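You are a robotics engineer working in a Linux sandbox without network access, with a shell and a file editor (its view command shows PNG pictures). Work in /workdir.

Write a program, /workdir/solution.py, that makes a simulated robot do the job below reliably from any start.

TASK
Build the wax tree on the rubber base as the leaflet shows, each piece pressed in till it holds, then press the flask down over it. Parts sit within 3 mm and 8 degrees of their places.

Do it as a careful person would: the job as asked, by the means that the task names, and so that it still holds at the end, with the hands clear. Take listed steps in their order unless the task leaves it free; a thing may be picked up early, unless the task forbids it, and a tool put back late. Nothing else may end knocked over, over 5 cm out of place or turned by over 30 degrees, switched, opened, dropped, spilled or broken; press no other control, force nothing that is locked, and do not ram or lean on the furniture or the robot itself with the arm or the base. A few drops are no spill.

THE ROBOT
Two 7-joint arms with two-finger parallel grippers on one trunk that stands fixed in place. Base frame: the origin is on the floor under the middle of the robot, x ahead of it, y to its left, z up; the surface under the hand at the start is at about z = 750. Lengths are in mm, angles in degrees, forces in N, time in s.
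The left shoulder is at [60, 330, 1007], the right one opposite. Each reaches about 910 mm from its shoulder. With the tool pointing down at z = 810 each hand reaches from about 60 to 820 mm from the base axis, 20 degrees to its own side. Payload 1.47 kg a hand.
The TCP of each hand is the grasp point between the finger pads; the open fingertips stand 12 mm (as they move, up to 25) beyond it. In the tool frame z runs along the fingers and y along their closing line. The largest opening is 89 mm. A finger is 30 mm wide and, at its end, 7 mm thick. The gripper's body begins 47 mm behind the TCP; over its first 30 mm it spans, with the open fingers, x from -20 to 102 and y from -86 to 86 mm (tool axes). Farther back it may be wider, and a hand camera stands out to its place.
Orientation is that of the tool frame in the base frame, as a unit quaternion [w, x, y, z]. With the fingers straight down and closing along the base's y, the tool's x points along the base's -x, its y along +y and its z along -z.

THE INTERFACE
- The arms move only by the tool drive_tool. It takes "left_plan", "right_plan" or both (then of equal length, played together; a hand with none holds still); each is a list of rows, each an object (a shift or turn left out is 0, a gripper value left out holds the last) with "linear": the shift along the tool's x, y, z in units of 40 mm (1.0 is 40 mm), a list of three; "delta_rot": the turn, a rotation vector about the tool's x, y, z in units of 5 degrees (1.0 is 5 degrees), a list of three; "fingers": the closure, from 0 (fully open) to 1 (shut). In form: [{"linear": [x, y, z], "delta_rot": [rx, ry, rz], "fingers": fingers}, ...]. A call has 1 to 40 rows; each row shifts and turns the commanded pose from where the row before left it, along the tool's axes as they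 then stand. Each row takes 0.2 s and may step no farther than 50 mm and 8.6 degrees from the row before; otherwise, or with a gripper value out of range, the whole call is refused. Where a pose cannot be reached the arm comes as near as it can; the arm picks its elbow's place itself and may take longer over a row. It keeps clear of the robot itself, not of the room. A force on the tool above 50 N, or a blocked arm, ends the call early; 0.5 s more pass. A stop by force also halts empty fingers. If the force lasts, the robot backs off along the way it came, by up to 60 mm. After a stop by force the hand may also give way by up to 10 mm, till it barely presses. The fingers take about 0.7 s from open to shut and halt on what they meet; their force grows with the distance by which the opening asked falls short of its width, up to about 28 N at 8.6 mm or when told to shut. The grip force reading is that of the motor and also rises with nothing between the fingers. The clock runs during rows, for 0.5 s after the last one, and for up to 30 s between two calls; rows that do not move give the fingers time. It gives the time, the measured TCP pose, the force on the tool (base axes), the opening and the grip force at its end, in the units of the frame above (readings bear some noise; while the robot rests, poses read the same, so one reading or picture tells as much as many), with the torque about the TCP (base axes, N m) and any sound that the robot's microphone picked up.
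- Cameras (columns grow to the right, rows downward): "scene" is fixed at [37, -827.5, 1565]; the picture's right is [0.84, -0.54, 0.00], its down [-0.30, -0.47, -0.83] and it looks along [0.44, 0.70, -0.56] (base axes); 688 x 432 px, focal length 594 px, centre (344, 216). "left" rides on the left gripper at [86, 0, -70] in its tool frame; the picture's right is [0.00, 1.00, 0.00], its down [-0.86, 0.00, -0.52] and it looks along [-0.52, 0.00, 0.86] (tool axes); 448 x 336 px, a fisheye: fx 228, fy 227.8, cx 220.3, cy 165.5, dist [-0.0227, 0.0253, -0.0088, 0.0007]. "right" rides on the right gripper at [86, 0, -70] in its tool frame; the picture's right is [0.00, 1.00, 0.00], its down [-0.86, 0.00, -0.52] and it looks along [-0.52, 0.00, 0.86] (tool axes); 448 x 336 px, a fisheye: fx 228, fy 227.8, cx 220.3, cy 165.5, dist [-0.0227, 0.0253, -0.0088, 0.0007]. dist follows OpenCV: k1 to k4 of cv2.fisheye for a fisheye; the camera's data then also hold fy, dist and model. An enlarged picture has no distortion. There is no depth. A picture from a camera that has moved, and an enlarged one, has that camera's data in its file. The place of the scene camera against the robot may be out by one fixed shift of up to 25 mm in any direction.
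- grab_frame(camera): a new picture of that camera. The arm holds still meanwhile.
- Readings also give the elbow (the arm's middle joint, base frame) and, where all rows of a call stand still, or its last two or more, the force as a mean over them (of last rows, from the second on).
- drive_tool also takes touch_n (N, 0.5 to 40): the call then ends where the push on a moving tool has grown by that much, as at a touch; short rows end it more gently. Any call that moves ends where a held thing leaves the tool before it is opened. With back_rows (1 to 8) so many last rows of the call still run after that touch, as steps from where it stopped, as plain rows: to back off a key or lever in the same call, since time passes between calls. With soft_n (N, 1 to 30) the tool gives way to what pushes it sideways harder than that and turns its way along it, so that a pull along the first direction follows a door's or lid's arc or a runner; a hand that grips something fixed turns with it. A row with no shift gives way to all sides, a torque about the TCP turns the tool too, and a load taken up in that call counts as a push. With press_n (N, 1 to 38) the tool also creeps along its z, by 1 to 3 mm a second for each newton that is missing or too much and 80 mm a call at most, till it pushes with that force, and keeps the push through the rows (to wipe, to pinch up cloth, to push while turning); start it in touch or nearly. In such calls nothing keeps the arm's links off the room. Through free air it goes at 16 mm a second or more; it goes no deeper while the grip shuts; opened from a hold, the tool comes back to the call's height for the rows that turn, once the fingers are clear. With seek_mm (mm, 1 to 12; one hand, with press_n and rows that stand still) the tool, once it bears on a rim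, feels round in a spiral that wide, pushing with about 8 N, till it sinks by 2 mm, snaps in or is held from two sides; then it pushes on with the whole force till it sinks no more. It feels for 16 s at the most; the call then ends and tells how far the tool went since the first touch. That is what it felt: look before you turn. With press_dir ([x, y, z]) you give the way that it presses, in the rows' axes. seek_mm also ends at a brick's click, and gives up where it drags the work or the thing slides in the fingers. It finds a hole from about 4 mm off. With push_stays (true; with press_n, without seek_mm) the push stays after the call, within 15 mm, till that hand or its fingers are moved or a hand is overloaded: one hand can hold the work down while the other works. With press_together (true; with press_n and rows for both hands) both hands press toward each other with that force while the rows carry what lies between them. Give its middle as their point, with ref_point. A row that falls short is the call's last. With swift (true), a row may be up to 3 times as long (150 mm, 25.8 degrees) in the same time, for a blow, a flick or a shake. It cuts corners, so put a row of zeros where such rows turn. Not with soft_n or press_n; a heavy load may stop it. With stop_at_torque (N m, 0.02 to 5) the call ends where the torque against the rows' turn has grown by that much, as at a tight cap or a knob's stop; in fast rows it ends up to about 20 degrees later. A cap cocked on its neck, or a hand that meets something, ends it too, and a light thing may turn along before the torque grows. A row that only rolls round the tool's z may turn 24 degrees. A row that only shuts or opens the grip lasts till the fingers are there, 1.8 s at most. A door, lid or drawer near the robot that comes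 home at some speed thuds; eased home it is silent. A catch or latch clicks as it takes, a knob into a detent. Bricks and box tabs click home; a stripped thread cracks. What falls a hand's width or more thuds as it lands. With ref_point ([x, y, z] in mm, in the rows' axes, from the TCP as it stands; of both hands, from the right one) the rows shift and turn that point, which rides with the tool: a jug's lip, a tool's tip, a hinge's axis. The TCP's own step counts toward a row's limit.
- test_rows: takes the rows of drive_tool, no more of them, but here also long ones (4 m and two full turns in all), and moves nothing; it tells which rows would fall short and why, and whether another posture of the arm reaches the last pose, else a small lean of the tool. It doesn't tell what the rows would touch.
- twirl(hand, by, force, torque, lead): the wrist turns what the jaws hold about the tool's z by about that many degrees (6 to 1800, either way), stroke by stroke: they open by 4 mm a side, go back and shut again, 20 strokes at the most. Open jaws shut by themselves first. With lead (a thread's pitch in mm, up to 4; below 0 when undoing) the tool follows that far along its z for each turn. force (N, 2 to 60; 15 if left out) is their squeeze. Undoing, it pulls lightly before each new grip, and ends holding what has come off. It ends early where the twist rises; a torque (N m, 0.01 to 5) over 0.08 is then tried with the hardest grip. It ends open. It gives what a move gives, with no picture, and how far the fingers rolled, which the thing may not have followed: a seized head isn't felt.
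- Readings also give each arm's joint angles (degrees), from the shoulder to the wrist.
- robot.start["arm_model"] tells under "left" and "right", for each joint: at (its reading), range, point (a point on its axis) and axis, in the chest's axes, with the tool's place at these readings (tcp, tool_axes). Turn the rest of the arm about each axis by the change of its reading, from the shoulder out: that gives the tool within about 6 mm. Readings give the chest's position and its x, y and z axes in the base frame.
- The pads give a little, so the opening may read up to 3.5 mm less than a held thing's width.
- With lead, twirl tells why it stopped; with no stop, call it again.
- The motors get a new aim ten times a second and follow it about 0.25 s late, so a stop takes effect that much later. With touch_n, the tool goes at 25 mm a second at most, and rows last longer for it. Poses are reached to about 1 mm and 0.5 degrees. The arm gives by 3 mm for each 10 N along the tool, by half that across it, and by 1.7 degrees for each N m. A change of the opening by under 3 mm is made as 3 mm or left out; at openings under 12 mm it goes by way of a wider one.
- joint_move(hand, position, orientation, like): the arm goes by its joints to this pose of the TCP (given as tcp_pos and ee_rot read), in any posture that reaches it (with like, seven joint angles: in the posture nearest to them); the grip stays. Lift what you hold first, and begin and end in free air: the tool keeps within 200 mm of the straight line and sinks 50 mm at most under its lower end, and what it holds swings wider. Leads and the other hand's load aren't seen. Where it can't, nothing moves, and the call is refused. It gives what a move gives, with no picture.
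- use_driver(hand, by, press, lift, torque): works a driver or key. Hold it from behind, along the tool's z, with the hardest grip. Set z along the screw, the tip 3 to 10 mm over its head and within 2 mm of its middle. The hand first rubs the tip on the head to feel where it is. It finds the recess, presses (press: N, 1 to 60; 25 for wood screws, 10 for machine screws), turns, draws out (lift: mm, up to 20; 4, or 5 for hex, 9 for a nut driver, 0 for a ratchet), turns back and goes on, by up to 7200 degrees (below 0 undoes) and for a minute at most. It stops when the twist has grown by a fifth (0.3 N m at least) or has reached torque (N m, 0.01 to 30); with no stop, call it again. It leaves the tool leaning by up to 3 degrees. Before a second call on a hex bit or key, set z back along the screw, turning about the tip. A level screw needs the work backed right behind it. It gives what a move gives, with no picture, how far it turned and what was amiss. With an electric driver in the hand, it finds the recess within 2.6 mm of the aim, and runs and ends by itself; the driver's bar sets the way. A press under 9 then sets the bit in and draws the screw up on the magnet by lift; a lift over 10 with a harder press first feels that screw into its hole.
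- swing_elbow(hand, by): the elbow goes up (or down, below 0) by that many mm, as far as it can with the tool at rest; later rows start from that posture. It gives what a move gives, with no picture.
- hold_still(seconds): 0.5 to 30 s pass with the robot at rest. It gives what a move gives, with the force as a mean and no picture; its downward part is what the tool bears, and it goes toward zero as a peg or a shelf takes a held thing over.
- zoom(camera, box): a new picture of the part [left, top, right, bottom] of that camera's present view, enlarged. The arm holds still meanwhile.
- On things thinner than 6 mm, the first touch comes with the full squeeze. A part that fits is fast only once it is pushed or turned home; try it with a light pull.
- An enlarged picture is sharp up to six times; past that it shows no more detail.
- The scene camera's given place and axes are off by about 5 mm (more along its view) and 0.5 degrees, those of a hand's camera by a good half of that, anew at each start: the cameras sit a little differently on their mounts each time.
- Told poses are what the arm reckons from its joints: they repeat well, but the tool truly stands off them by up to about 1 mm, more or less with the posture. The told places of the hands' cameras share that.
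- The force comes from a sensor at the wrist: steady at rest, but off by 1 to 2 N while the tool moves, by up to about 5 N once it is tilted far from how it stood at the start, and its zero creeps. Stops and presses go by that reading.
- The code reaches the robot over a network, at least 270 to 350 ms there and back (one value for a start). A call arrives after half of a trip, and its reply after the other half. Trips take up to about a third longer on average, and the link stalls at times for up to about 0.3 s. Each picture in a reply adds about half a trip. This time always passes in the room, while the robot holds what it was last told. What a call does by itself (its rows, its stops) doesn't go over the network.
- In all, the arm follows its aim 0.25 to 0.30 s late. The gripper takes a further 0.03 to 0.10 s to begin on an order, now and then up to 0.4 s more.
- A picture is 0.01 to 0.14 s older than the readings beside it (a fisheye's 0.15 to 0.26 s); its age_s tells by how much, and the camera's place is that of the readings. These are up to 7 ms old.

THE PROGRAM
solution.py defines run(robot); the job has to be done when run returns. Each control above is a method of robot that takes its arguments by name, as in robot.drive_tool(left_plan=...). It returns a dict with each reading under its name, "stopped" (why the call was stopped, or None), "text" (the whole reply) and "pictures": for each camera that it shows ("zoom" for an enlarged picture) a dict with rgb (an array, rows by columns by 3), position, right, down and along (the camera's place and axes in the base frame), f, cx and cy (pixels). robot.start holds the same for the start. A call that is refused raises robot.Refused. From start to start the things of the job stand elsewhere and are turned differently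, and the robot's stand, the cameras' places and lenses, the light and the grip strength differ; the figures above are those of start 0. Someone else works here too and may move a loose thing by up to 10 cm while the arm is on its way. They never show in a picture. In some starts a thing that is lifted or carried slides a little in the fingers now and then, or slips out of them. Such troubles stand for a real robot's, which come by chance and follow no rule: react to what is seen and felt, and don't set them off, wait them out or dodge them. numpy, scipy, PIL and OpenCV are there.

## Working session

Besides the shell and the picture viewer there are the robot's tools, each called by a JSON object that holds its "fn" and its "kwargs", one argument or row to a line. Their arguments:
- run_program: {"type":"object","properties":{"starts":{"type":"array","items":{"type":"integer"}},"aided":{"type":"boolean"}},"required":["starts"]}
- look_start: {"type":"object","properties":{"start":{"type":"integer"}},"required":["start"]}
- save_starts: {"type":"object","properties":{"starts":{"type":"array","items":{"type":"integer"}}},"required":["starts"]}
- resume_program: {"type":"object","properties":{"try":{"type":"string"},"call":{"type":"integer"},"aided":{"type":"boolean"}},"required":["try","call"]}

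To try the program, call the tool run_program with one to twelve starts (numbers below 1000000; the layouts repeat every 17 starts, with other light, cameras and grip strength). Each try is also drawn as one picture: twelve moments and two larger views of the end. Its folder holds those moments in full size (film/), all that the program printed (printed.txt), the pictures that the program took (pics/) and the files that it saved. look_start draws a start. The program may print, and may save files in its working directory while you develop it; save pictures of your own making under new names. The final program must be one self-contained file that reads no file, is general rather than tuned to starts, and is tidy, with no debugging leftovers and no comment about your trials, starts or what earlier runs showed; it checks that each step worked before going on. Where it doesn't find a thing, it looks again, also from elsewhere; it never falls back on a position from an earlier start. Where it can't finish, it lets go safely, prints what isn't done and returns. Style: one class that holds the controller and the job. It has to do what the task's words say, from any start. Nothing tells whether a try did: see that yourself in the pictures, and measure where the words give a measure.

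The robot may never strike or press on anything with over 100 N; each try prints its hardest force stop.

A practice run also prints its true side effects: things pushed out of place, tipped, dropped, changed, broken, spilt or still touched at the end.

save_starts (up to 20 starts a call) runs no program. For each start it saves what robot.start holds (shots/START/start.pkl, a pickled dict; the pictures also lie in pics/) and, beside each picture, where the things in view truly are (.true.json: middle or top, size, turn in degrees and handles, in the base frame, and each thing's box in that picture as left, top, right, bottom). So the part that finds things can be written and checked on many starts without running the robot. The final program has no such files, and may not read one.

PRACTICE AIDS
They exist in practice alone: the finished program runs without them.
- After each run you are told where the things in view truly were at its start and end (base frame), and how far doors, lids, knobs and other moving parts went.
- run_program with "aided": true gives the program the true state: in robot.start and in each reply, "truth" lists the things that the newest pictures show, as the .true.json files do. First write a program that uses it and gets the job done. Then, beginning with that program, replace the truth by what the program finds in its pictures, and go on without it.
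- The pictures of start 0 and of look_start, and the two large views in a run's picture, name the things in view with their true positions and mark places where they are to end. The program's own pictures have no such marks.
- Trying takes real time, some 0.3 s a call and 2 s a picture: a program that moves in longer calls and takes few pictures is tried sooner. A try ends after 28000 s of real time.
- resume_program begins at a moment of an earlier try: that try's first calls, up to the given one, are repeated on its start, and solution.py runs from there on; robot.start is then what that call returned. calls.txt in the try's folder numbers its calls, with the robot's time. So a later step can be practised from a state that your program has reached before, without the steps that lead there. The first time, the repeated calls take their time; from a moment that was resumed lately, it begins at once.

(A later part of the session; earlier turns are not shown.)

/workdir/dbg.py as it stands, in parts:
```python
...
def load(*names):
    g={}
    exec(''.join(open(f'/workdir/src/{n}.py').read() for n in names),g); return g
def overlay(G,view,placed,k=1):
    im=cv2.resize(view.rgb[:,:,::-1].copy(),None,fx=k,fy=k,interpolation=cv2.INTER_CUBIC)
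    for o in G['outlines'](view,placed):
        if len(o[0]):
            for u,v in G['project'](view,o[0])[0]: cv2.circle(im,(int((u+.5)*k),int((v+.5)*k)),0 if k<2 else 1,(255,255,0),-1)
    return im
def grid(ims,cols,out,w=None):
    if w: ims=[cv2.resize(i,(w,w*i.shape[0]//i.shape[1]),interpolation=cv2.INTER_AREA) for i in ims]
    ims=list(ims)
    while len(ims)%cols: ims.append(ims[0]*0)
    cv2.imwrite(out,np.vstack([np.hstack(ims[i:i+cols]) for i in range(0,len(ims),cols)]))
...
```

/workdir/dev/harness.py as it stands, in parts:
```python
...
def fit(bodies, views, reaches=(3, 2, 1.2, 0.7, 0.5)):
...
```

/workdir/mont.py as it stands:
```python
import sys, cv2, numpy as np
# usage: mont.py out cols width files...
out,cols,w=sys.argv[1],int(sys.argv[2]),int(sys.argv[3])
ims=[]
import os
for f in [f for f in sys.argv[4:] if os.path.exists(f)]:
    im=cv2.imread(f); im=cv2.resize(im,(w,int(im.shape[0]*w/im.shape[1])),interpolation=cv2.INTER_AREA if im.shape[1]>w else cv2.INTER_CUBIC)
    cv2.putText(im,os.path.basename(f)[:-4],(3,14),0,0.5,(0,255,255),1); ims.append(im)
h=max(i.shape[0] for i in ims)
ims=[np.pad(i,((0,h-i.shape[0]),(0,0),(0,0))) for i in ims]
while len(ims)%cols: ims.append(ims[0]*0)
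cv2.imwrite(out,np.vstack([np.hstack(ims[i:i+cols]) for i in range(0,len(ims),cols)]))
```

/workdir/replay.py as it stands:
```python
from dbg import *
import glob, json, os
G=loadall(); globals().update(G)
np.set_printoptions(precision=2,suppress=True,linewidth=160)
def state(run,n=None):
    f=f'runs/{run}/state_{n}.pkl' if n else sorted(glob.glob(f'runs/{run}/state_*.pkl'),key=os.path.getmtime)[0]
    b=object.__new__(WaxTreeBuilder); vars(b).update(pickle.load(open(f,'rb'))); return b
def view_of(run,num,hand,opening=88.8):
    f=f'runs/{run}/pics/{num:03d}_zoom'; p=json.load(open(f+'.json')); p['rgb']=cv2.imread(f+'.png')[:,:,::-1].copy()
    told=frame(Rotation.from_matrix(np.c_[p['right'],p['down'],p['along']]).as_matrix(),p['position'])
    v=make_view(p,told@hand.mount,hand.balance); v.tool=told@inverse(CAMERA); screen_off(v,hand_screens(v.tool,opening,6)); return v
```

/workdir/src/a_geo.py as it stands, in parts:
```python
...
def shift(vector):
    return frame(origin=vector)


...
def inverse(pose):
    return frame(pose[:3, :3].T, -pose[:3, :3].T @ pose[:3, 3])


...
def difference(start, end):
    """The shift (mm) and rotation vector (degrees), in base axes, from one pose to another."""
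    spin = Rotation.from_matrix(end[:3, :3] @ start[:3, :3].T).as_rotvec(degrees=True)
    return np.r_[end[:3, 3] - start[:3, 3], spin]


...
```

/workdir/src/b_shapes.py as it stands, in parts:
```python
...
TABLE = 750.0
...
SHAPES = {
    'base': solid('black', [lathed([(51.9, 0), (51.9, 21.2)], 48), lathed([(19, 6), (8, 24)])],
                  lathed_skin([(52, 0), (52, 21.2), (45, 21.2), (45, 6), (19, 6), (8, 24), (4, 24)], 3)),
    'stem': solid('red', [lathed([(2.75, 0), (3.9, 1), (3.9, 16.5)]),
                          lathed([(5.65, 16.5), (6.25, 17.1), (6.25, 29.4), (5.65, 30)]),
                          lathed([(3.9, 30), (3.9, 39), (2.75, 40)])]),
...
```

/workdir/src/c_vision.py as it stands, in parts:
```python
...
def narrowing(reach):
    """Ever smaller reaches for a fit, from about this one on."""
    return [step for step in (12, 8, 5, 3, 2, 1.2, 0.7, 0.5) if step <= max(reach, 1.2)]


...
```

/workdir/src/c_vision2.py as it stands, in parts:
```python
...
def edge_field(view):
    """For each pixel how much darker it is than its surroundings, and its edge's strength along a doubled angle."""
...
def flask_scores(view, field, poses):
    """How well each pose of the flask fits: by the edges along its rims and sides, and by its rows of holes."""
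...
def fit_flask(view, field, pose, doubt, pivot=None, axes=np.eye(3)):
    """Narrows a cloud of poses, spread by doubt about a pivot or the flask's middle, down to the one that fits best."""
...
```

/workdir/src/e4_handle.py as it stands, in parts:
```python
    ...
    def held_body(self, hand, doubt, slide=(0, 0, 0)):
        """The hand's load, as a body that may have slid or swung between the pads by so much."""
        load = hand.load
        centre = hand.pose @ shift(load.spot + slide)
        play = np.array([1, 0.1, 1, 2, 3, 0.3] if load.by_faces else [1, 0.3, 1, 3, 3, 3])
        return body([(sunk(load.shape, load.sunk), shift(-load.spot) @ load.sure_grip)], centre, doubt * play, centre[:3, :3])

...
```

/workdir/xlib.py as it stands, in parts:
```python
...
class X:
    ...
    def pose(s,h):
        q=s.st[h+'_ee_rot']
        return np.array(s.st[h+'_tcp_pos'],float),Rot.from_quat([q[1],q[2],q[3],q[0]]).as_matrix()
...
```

```bash
cd /workdir; cat > /tmp/a.py <<'E'
from replay import *
import time
run='044_start36'
b=state(run,789); h=b.hands[0]
h.opening=5.9
v=view_of(run,876,h,5.9); h.pose=v.tool
sh=SHAPES['flask']
goal=shift([*b.tree.pose[:2,3],TABLE+8+13+155])
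spot=np.array([0,0,13.0])
g=inverse(h.pose)@goal
h.load=Record(kind='flask',shape=sh,width=4,by_faces=False,spot=spot,grip=g,first_grip=g,sure_grip=g,sunk=0)
for d in (4,2,1):
  held=b.held_body(h,d); fit([held],[v],narrowing(12)); print(held.match)
  h.load.grip=h.load.sure_grip=inverse(h.pose)@held.pose@held.parts[0][1]
ims=[]
for n in (871,874,876,878,880,882,884,886,888,891):
  v=view_of(run,n,h,5.9); h.pose=v.tool
  field=edge_field(v); p=h.pose@h.load.grip
  sc=[flask_scores(v,cv2.GaussianBlur(field,(0,0),s),p[None]) for s in (1,2)]
  out=[]
  for part in (1.5,0.45,0.15):
    held=b.held_body(h,part); f=fit_flask(v,field,p,held.doubt,held.pose[:3,3],held.axes)
    out.append('%.2f h%.2f %s'%(f.match,(f.score/f.match)**4,np.round(difference(p,f.pose)[[0,1,2]],1)))
  print(n,'frozen %.2f h%.2f'%(sc[0][0][0],sc[0][1][0]),*out,sep=' | ')
  ims.append(overlay(G,v,[(sh,p)]))
grid(ims,5,'v/m.jpg',380)
E
PYTHONPATH=.:$PYTHONPATH python3 /tmp/a.py
```

```text
0.7883030016475808
0.8032277665002813
0.8044453506716025
871 | frozen 0.58 h0.07 | 0.65 h0.06 [ 2.6 -0.2  2. ] | 0.65 h0.06 [ 2.9 -0.4  1.6] | 0.62 h0.06 [1.7 0.  0.5]
874 | frozen 0.22 h0.18 | 0.13 h0.34 [ 22.  -20.2   5. ] | 0.29 h0.22 [ 0.6  1.2 -0.2] | 0.35 h0.16 [1.8 1.8 0.7]
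876 | frozen 0.57 h0.20 | 0.57 h0.20 [-0.1 -0.  -0.3] | 0.57 h0.20 [-0.  -0.  -0.1] | 0.57 h0.20 [-0. -0. -0.]
878 | frozen 0.55 h0.16 | 0.43 h0.39 [ -1.5 -16.7  -2.3] | 0.56 h0.16 [ 0.6  0.  -0.3] | 0.56 h0.16 [ 0.3 -0.  -0. ]
880 | frozen 0.60 h0.12 | 0.58 h0.28 [ 1.1 -6.9 -0.3] | 0.58 h0.28 [ 1.1 -6.9 -0.4] | 0.56 h0.24 [-1.9 -2.2 -0.7]
882 | frozen 0.58 h0.07 | 0.51 h0.32 [  1.2 -11.5  -1. ] | 0.57 h0.23 [ 0.9 -0.1  0.4] | 0.54 h0.23 [0.3 0.8 0.1]
884 | frozen 0.52 h0.08 | 0.45 h0.33 [  1.2 -13.9  -1.6] | 0.53 h0.23 [ 0.9 -0.   0.5] | 0.51 h0.24 [0.8 0.8 0.4]
886 | frozen 0.52 h0.09 | 0.46 h0.38 [  1.8 -14.9  -1.1] | 0.51 h0.23 [ 0.7  0.9 -0.1] | 0.51 h0.22 [0.7 0.7 0.4]
888 | frozen 0.53 h0.07 | 0.47 h0.37 [  1.4 -14.9  -3. ] | 0.50 h0.24 [ 0.7  0.8 -0.1] | 0.50 h0.23 [0.4 0.9 0.3]
891 | frozen 0.49 h0.10 | 0.45 h0.33 [  2.  -13.5  -2. ] | 0.48 h0.23 [-0.3  1.3  0.2] | 0.47 h0.23 [-0.1  1.2  0.3]
```

View /workdir/v/m.jpg

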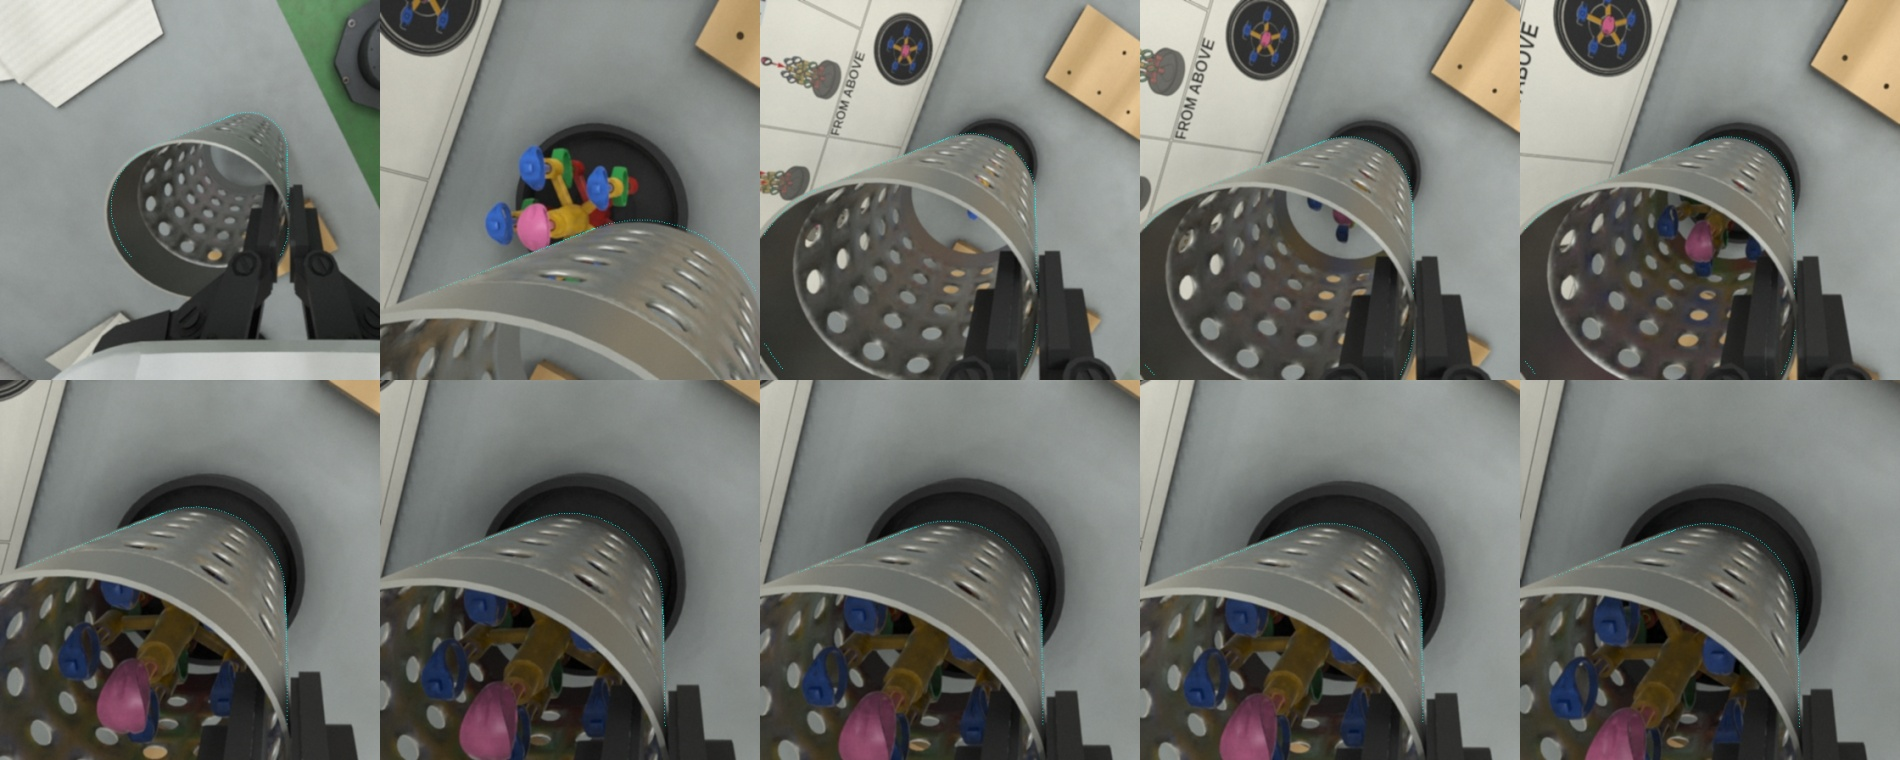

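```bash
cd /workdir; ls t_*.py; cat t_flask.py | head -40; cat ed.py; grep -h "drag" -A0 runs/044_start32/log.txt | head -5; cat src/d_arm.py | sed -n 1,176p
```

```text
t_board.py
t_edge.py
t_f.py
t_fl.py
t_fl2.py
t_flask.py
t_leaf.py
t_lie.py
t_map.py
t_mount.py
t_plan.py
t_rec.py
t_rec2.py
t_room.py
t_stand.py
t_stem.py
t_stuck.py
t_watch.py
t_zoom.py
from bench import *
from multiprocessing import Pool
import sys
def one(n):
    b=builder(n); t0=time.time(); out='S%d base%s '%(n,np.int32(b.tree.pose[:2,3]))
    for kind in BUILD_ORDER[1:-1]: b.tree.parts.append((SHAPES[kind],b.seat(len(b.tree.parts))))
    b.things=[t for t in b.things if t.kind=='flask']; t=b.things[0]
    out+='flask%s h%.0f:'%(np.int32(middle(t)[:2]),heading(t.pose[:3,2]))
    for k in range(3):
        p=b.route(t)
        if p is None: out+=' STUCK'; break
        out+=' %s %s %s (%.1f,%.1f,e%.0f) z%s'%(p.aim,p.choose.__name__[0],p.hand.name,p.room,p.there,p.comfort,p.grasp.tool[:3,2].round(1))+' j%s'%np.int32(p.taking)
        if p.aim=='home': break
        t.pose=shift([*p.goal[:2,3],TABLE]); out+=' at%s'%np.int32(middle(t)[:2])
    return out+' %.0fs'%(time.time()-t0)
if __name__=='__main__':
    with Pool(2) as P:
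        for r in P.imap(one,[int(a) for a in sys.argv[1:]] or range(17)): print(r)
def sub(path, old, new, count=1):
    path='/workdir/src/'+path+'.py' if '/' not in path else '/workdir/'+path
    s=open(path).read(); assert old in s, (path, old); open(path,'w').write(s.replace(old,new,count))
def span(path, first, nxt, new):
    path='/workdir/src/'+path+'.py' if '/' not in path else '/workdir/'+path
    s=open(path).read(); a=s.index(first); b=s.index(nxt,a+1) if nxt else len(s); open(path,'w').write(s[:a]+new+s[b:])
# ---------------------------------------------------------------- gripper and arm

FULL_OPENING = 88.8
# The fingers go to smaller openings than this by way of a wider one.
LEAST_OPENING = 12.5
FINGER_HALF_WIDTH = 16.0
CAMERA = frame(np.c_[Y, unit([-0.8558, 0, -0.5174]), unit([-0.5174, 0, 0.8558])], (86.2, 0, -70))
HAND_BALLS = np.array([(0, 0, -260, 65), (0, 0, -190, 65), (0, 0, -120, 65), (88, 0, -85, 42),
                       (0, 45, -45, 40), (0, -45, -45, 40), (0, 40, 0, 25), (0, -40, 0, 25)])


def fingertip(opening):
    """How far the fingertips stand beyond the TCP; they swing on 55 mm links."""
    return np.sqrt(55 ** 2 - (opening / 2 - 8.93) ** 2) - 30.04


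def finger_shape(opening):
    """The two fingers' ends as a hand camera sees them."""
    tip, pieces = fingertip(opening), []
    for half, corner, short, inner, outer in ((15, 4, 0.7, 0.25, 1), (17.2, 4, 1.2, 1, 6.4), (9.4, 9.4, 7.2, 6.4, 13.4)):
        rim = [(half - corner + corner * np.cos(a), tip - short - corner + corner * np.sin(a))
               for a in np.linspace(0, np.pi / 2, 5)] + [(half, tip - 36)]
        slab = np.array([(side * x, opening / 2 + y, z) for side in (1, -1) for x, z in rim for y in (inner, outer)])
        pieces += [slab, slab * [1, -1, 1]]
    return solid('black', pieces, skin=np.zeros((0, 3)))


def gripper_boxes(opening):
    """Boxes (low, high) round the +y half of the hand, the finger first; the bulky ones have room to spare."""
    tip, gap = fingertip(opening), opening / 2
    return np.array([
        [(-FINGER_HALF_WIDTH, gap, tip - 48), (FINGER_HALF_WIDTH, gap + 6.5, tip)],
        [(-6, gap, tip - 48), (6, gap + 13.4, tip - 6.5)],
        [(-9.5, gap, tip - 48), (9.5, gap + 13.4, tip - 10)],
        [(-20, gap, -55), (20, gap + 24, tip - 34)],
        [(-14, 0, -85), (14, gap + 52, -18)],
        [(-28, 0, -100), (30, 56, -42)],
        [(-66, 0, -135), (0, 26, -66)],
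        [(-46, 0, -160), (46, 54, -80)],
        [(62, 0, -112), (116, 26, -52)],
        [(0, 0, -160), (95, 14, -90)],
        [(-58, 0, -305), (58, 58, -145)]], float)


def hand_screens(tool, opening, count=None):
    """The first so many of the hand's boxes, from the fingers back, as screens that hide what lies behind them."""
    boxes = gripper_boxes(opening)[:count]
    boxes[4, 0, 1], boxes[5, 1] = opening / 2, (20, 90, -47)
    boxes += np.array([[-0.7], [0.7]])
    return [(tool, np.minimum(*box * side), np.maximum(*box * side)) for box in boxes for side in ([1, 1, 1], [1, -1, 1])]


def clearance(tools, opening, points, most=15.0):
    """For each tool pose the least distance from the hand to the points; below zero where they meet."""
    boxes = gripper_boxes(opening)
    middles, halves = np.float32(boxes.mean(axis=1)), np.float32(boxes[:, 1] - boxes[:, 0]) / 2
    points = np.float32(points)
    least = np.full(len(tools), most)
    for index, tool in enumerate(np.float32(tools)):
        local = (points - tool[:3, 3]) @ tool[:3, :3]
        local[:, 1] = np.abs(local[:, 1])
        near = (local[:, 2] < 25 + most) & (local[:, 1] < opening / 2 + 60 + most) & (np.abs(local[:, 0] - 25) < 91 + most)
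        if near.any():
            beyond = np.abs(local[near, None] - middles) - halves
            distance = np.linalg.norm(np.maximum(beyond, 0), axis=2) + np.minimum(beyond.max(axis=2), 0)
            least[index] = min(most, distance.min())
    return least


def hand_corners(tools, opening, first=0):
    """The corners of the hand's boxes, from the given box on, for each tool pose."""
    corners = np.vstack([box_corners((low[0], -high[1], low[2]), high) for low, high in gripper_boxes(opening)[first:]])
    return corners @ tools[:, :3, :3].transpose(0, 2, 1) + tools[:, None, :3, 3]


def grip_pose(spot, closing, pointing, opening, depth, across=0.0):
    """The tool pose that has the spot between the pads: so deep behind the tips, so far off their middle."""
    pointing = unit(pointing - closing * (pointing @ closing))
    side = np.cross(closing, pointing)
    return frame(np.c_[side, closing, pointing], spot - across * side - (fingertip(opening) - depth) * pointing)


def gaze_pose(eye, azimuth, elevation):
    """The tool pose that puts the hand's camera at a place, upright and looking down by the elevation."""
    return shift(eye) @ turn(Z, azimuth) @ turn(Y, elevation) @ frame(np.c_[-Y, -Z, X]) @ inverse(CAMERA)


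def rows_through(poses, step):
    """The rows of a plan that leads along straight lines from the first pose through the others, so many mm at a time."""
    rows = []
    for pose, target in zip(poses, poses[1:]):
        change = difference(pose, target)
        count = int(max(np.linalg.norm(change[:3]) / step, np.linalg.norm(change[3:]) / 7)) + 1
        for done in range(count):
            along, about = (change / count).reshape(2, 3) @ nudged(pose, change * done / count)[:3, :3]
            rows.append({'linear': (along / 40).tolist(), 'delta_rot': (about / 5).tolist()})
    return rows


def read_arm(start, side):
    model = start['arm_model'][side]
    chest = frame(np.array(start['chest axes']).T, start['chest position'])
    axes = np.array(model['axis']) @ chest[:3, :3].T
    limits = np.array(model['range']) + [20, -20]
    limits[1], limits[3] = (-100, 100), (28, 172)
    return Record(zero=np.array(model['at']), limits=limits, points=apply(chest, model['point']),
                  axes=axes / np.linalg.norm(axes, axis=1)[:, None],
                  tool=chest @ frame(Rotation.from_matrix(np.array(model['tool_axes']).T).as_matrix(), model['tcp']))


def arm_chain(arm, joints):
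    """For rows of joint angles: a point on each joint's axis, the axes, and the tool's pose."""
    count = len(joints)
    rotation, origin = np.tile(np.eye(3), (count, 1, 1)), np.zeros((count, 3))
    points, axes = np.zeros((2, count, 7, 3))
    for k, angle in enumerate(np.radians(joints - arm.zero).T):
        points[:, k], axes[:, k] = rotation @ arm.points[k] + origin, rotation @ arm.axes[k]
        cross = np.cross(np.eye(3), arm.axes[k])
        rotation = rotation @ (np.eye(3) + np.sin(angle)[:, None, None] * cross
                               + (1 - np.cos(angle))[:, None, None] * (cross @ cross))
        origin = points[:, k] - rotation @ arm.points[k]
    tools = np.tile(np.eye(4), (count, 1, 1))
    tools[:, :3, :3], tools[:, :3, 3] = rotation @ arm.tool[:3, :3], rotation @ arm.tool[:3, 3] + origin
    return points, axes, tools


def arm_balls(arm, joints):
    """For rows of joint angles the middles of balls that enclose the arm and its hand, and their radii."""
    points, _, tools = arm_chain(arm, joints)
    links = [np.linspace(points[:, start], points[:, end], 5, axis=1) for start, end in ((1, 3), (3, 4))]
    hand = HAND_BALLS[:, :3] @ tools[:, :3, :3].transpose(0, 2, 1) + tools[:, None, :3, 3]
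    return np.concatenate([*links, hand], axis=1), np.r_[[75] * 10, HAND_BALLS[:, 3]]


def solve_arm(arm, tools, seeds, rounds=30):
    """Joint angles near the seeds for each tool pose, and whether they reach it.  The last joint may overrun."""
    joints = np.array(seeds, float)
    freedom = np.array([1, 1, 0.3, 1, 1, 1])
    for _ in range(rounds):
        points, axes, now = arm_chain(arm, joints)
        miss = np.c_[tools[:, :3, 3] - now[:, :3, 3], 250 * (tools[:, :3, 2] - now[:, :3, 2])]
        slope = np.concatenate([np.cross(axes, now[:, None, :3, 3] - points),
                                250 * np.cross(axes, now[:, None, :3, 2])], axis=2)[:, :6] * freedom[:, None]
        step = np.linalg.solve(slope @ slope.transpose(0, 2, 1) + 100 * np.eye(6), slope @ miss[..., None])[..., 0]
        step = np.degrees(step) * freedom
        joints[:, :6] += step * np.minimum(1, 20 / (np.abs(step).max(axis=1, keepdims=True) + 1e-9))
        joints[:, :6] = np.clip(joints[:, :6], *arm.limits[:6].T)
    _, axes, now = arm_chain(arm, joints)
    have, want = now[:, :3, 0], tools[:, :3, 0]
    joints[:, 6] += np.degrees(np.arctan2(np.sum(np.cross(have, want) * axes[:, 6], axis=1), np.sum(have * want, axis=1)))
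    return joints, np.linalg.norm(miss, axis=1) < 2


def ease(arm, joints, wall):
    """How comfortable postures are: about the degrees left to the nearest limit, less near the table, the wall or a shoulder."""
    points = arm_chain(arm, joints)[0]
    margin = np.minimum(joints - arm.limits[:, 0], arm.limits[:, 1] - joints).min(axis=1)
    elbow, wrist = points[:, 3], points[:, 5]
    own, other = (np.linalg.norm(wrist[:, :2] - arm.points[0, :2] * [1, side], axis=1) for side in (1, -1))
    room = np.min([elbow[:, 2] - 1050, wrist[:, 2] - TABLE - 95, wall - 135 - elbow[:, 1], wall - 95 - wrist[:, 1],
                   own - 150, other - 280], axis=0)
    return np.minimum(np.minimum(margin, room / 2), 25) - 0.02 * (np.abs(joints[:, 2]) + np.abs(joints[:, 4]))


def postures(arm, tools, wall):
    """The most comfortable elbow-up posture for each tool pose, and its ease (far below zero if out of reach)."""
    toward = tools[:, :3, 3] - 200 * tools[:, :3, 2] - arm.points[0]
    bearing = np.sign(arm.axes[0, 2]) * np.degrees(np.arctan2(toward[:, 1], toward[:, 0]))
    starts = np.array([(-0.6 * swivel, 10, swivel, 110, roll, 40, 0) for swivel in (-45, 0, 45) for roll in (-70, 0, 70)])
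    seeds = starts + bearing[:, None, None] * np.eye(7)[0]
    joints, reached = solve_arm(arm, np.repeat(tools, len(starts), axis=0), seeds.reshape(-1, 7))
    joints[:, 6] = wrapped(joints[:, 6])
    comfort = np.where(reached, ease(arm, joints, wall), -1000).reshape(len(tools), -1)
    return joints.reshape(len(tools), -1, 7)[np.arange(len(tools)), comfort.argmax(axis=1)], comfort.max(axis=1)
```

```bash
cd /workdir; f(){ awk -F'[][ ]' -v a=$2 -v b=$3 '$2>=a && $2<=b' runs/$1/log.txt | cut -c1-190; }; f 044_start32 42 54; echo; f 044_start32 208 250; echo ...; f 044_start38 822 833; echo ...; f 044_start39 460 489;  f 044_start39 690 700
```

```text
[42 93] locate  base [377.2  83.2 762. ] tilt 0 s1.00 m1.00 (10s)
[42 93] === part 1 stem
[46 100] locate  stem [662.2 106.6 756.3] tilt 90 s0.90 m0.97 (3s)
[46 100] route  stem seat 1 grasps left room 2.3 2.3 ease 17 z[ 0.   0.9 -0.5] take[ 30  56  -1  63 -26  72 -57] put[ 91  56 -43  92  -3  92 137] (2s)
[52 116]   fit sight_thing | m0.99 n128 s126 -1.1 -2.1 0.3 -0.5 0.3 0.2
[54 119]   fit sight_thing | m0.00 n109 s-54 0.0 0.0 0.0 0.0 0.0 0.0
[54 119]  pick !! False l [659.4  88.7 792.3] o19.2 F[ 0.1 -0.6  0.1] (6s)
[54 119] move !! False l [659.4  88.7 792.3] o19.2 F[ 0.1 -0.6  0.1] (6s)
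[54 119] recover None l [659.4  88.7 792.3] o19.2 F[ 0.1 -0.6  0.1] (0s)
[54 119] === part 1 stem

[208 416]   fit sight_thing | m0.99 n174 s171 0.4 0.0 -2.4 -1.0 0.9 1.1
[210 419]   fit sight_thing | m0.93 n230 s204 -0.5 -0.1 -0.6 -0.7 0.1 1.1
[212 423]  pick True l [433.  -19.5 800.4] o6.0 F[-0.2 -0.6 -0.1] (7s)
[213 425]  lift True l [432.4 -19.  825.7] o6.0 F[-0.2 -0.8 -0.1] (2s)
[216 430]   fit tree_stays | m0.88 n473 s390 -0.3 -1.1 0.1 -0.0 0.0 0.7
[221 447]   watch None watching eye [278.  -74.6 120.8] (6s)
[223 447]   fit sight_up | m0.83 n1167 s867 0.4 0.0 -0.0 -0.1 -0.0 -0.9 | m0.74 n114 s70 -1.3 -0.0 0.4 0.4 -0.3 -0.0
[226 450]   fit sight_up | m0.74 n1375 s871 0.1 0.1 0.1 -0.1 0.0 -0.1 | m0.42 n147 s57 0.2 -0.0 0.2 -0.4 -0.5 -0.0
[226 450]   GRIP True m0.42 [-0.   0.2  0.1 -0.4 -0.5 -0. ]
[229 456]   fit sight_up | m0.70 n1458 s870 -0.0 -0.1 0.1 -0.1 0.0 -0.0 | m0.41 n149 s46 -0.3 -0.0 -0.1 -0.2 0.9 -0.0
[229 456]   GRIP True m0.41 [ 0.2  0.1 -0.1 -0.2  0.9 -0. ]
[232 463]   fit sight_up | m0.72 n1456 s877 -0.1 0.0 0.0 -0.1 0.0 -0.0 | m0.43 n147 s34 0.0 -0.0 -0.1 0.2 0.1 0.0
[232 463]   GRIP True m0.43 [ 0.6 -3.5 -0.1  7.6 -0.4  0. ]
[235 470]   fit sight_up | m0.74 n1478 s910 0.3 -0.1 0.0 -0.2 0.1 0.2 | m0.55 n116 s38 -0.8 0.0 -0.5 -1.7 1.9 0.1
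[237 475]    touch row 9 
[237 475]   lower True l [387.1 111.  847.6] o6.0 F[-0.5 -1.1  0.8] tip[ 8.2 25.9 52. ] (1s)
[239 475]   fit sight_up | m0.72 n1468 s872 -0.3 0.3 0.0 -0.2 0.1 -0.6 | m0.56 n108 s36 -0.4 0.0 0.2 -4.6 0.2 -0.0
[239 475]   GRIP True m0.56 [-0.3  2.2  0.3 -4.6  0.2 -0. ]
[239 475]   sits !! False l [387.  111.2 847.5] o6.0 F[-0.5 -1.1  0.8] tip[ 5.9 26.2 51.8] (0s)
[239 475]  insert !! False l [387.  111.2 847.5] o6.0 F[-0.5 -1.1  0.8] (44s)
[240 479]  lift True l [386.7 111.2 871.9] o6.0 F[-0.4 -0.7  0. ] (2s)
[246 489]   fit tree_stays | m0.89 n471 s390 -0.3 -0.3 0.1 -0.0 0.0 0.8
...
[823 1584]  set_down True l [451.9  91.  931.7] o12.0 F[-0.3 -0.4  0.6] (16s)
[823 1584] move True l [451.9  91.  931.7] o12.0 F[-0.3 -0.4  0.6] (33s)
[823 1584] === part 15 flask
[828 1591] locate  flask [493.7 100.7 825. ] tilt 0 s0.44 m0.66 (7s)
[828 1591] route  flask home 15 grasps left room 6.0 6.0 ease 19 z[-0. -0. -1.] take[ 25  14   0 109   0  55 115] put[  23   30    1   84    0   64 -135] (14s)
[833 1614]   fit sight_thing | m0.05 n0 s-0 -5.3 -8.6 0.0 -0.3 -0.1 0.0
[833 1614]  pick !! False l [536.2 100.2 947.7] o20.3 F[-0.3 -1.   1.1] (8s)
[833 1614] move !! False l [536.2 100.2 947.7] o20.3 F[-0.3 -1.   1.1] (8s)
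[833 1614] recover None l [536.2 100.2 947.7] o20.3 F[-0.3 -1.   1.1] (0s)
[833 1614] === part 15 flask
...
[462 871]  fit sight_thing | m0.84 n444 s339 -0.0 -0.2 -0.0 -0.0 -0.0 -0.2 | m0.99 n172 s169 -0.3 -0.5 -0.4 5.6 0.5 -3.0
[462 871] move True l [659.  138.5 904.6] o23.9 F[-0.3 -0.2  0.2] (33s)
[462 871] === part 9 signet
[462 871]  still_seated True  (0s)
[462 871] locate  signet [691.5 176.9 891.6] tilt 0 s0.00 m0.99 (0s)
[462 871] route  signet home 9 grasps left room 2.5 1.9 ease 21 z[ 0. -0. -1.] take[ 13  38   0  69   0  72 -30] put[ 12  46   0  60   0  72 -73] (1s)
[468 882]   fit sight_thing | m0.90 n850 s726 -1.3 0.8 -0.0 -0.0 0.1 0.7 | m0.86 n114 s90 0.9 -1.5 -0.1 3.5 -0.5 1.8
[470 886]   fit sight_thing | m0.90 n794 s678 0.2 0.0 -0.1 -0.0 0.1 -0.0 | m0.31 n124 s-5 0.1 -0.2 -0.1 1.3 -0.2 0.7
[470 886]  pick !! False l [690.4 177.8 941.1] o15.1 F[-0.3 -0.2  0.3] (6s)
[470 886] move !! False l [690.4 177.8 941.1] o15.1 F[-0.3 -0.2  0.3] (6s)
[470 886] recover None l [690.4 177.8 941.1] o15.1 F[-0.3 -0.2  0.3] (0s)
[470 886] === part 9 signet
[476 894]   search_tree True  (6s)
[481 906]   fit sight_thing | m0.89 n923 s766 1.1 -1.4 -0.1 -0.1 0.0 -0.4 | m1.00 n154 s154 0.6 -1.1 -0.1 6.0 1.1 0.1
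[481 906]  still_seated True  (10s)
[481 906] locate  signet [690.9 176.5 891.5] tilt 0 s0.00 m1.00 (10s)
[481 906] route  signet home 9 grasps left room 2.5 1.9 ease 21 z[-0. -0. -1.] take[ 13  38   0  69   0  72 -30] put[ 12  46   0  61   0  72 -73] (1s)
[487 917]   fit sight_thing | m0.90 n848 s726 -0.9 1.3 -0.0 -0.0 0.1 0.4 | m0.87 n115 s92 1.1 -1.3 -0.1 3.2 -0.2 1.7
[489 920]   fit sight_thing | m0.91 n786 s684 0.1 0.2 -0.1 -0.0 0.1 -0.1 | m0.32 n117 s-3 0.1 -0.2 -0.1 1.4 -0.3 0.4
[489 920]  pick !! False l [689.4 177.6 940.6] o14.4 F[-0.2  0.1  0.5] (7s)
[489 920] move !! False l [689.4 177.6 940.6] o14.4 F[-0.2  0.1  0.5] (7s)
[489 920] recover None l [689.4 177.6 940.6] o14.4 F[-0.2  0.1  0.5] (0s)
[692 1316] locate  signet [713.9  67.6 753.8] tilt 83 s0.88 m1.00 (4s)
[692 1316] route  signet seat 12 grasps left room 2.7 3.3 ease 14 z[ 0.9  0.3 -0.2] take[   2   65   40   57  -41   66 -134] put[ -11   33   40  128 -137   75  135] (3s)
[698 1332]   fit sight_thing | m1.00 n272 s272 2.2 -0.0 -1.0 1.1 -1.5 -0.0
[700 1335]   fit sight_thing | m0.00 n260 s-130 0.0 0.0 0.0 0.0 0.0 0.0
[700 1335]  pick !! False l [711.5  65.8 791.2] o27.2 F[-0.1  0.   0.7] (7s)
[700 1335] move !! False l [711.5  65.8 791.2] o27.2 F[-0.1  0.   0.7] (7s)
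[700 1335] recover None l [711.5  65.8 791.2] o27.2 F[-0.1  0.   0.7] (0s)
[700 1335] === part 12 signet
```

```bash
cd /workdir; python3 mont.py v/m.jpg 4 440 runs/044_start39/o0468.jpg runs/044_start39/o0470.jpg runs/044_start39/o0487.jpg runs/044_start39/o0489.jpg runs/044_start32/o0228.jpg runs/044_start32/o0229.jpg runs/044_start32/o0231.jpg runs/044_start32/o0232.jpg runs/044_start32/o0234.jpg runs/044_start32/o0235.jpg runs/044_start32/o0238.jpg runs/044_start32/o0239.jpg
```

```text
(no output)
```

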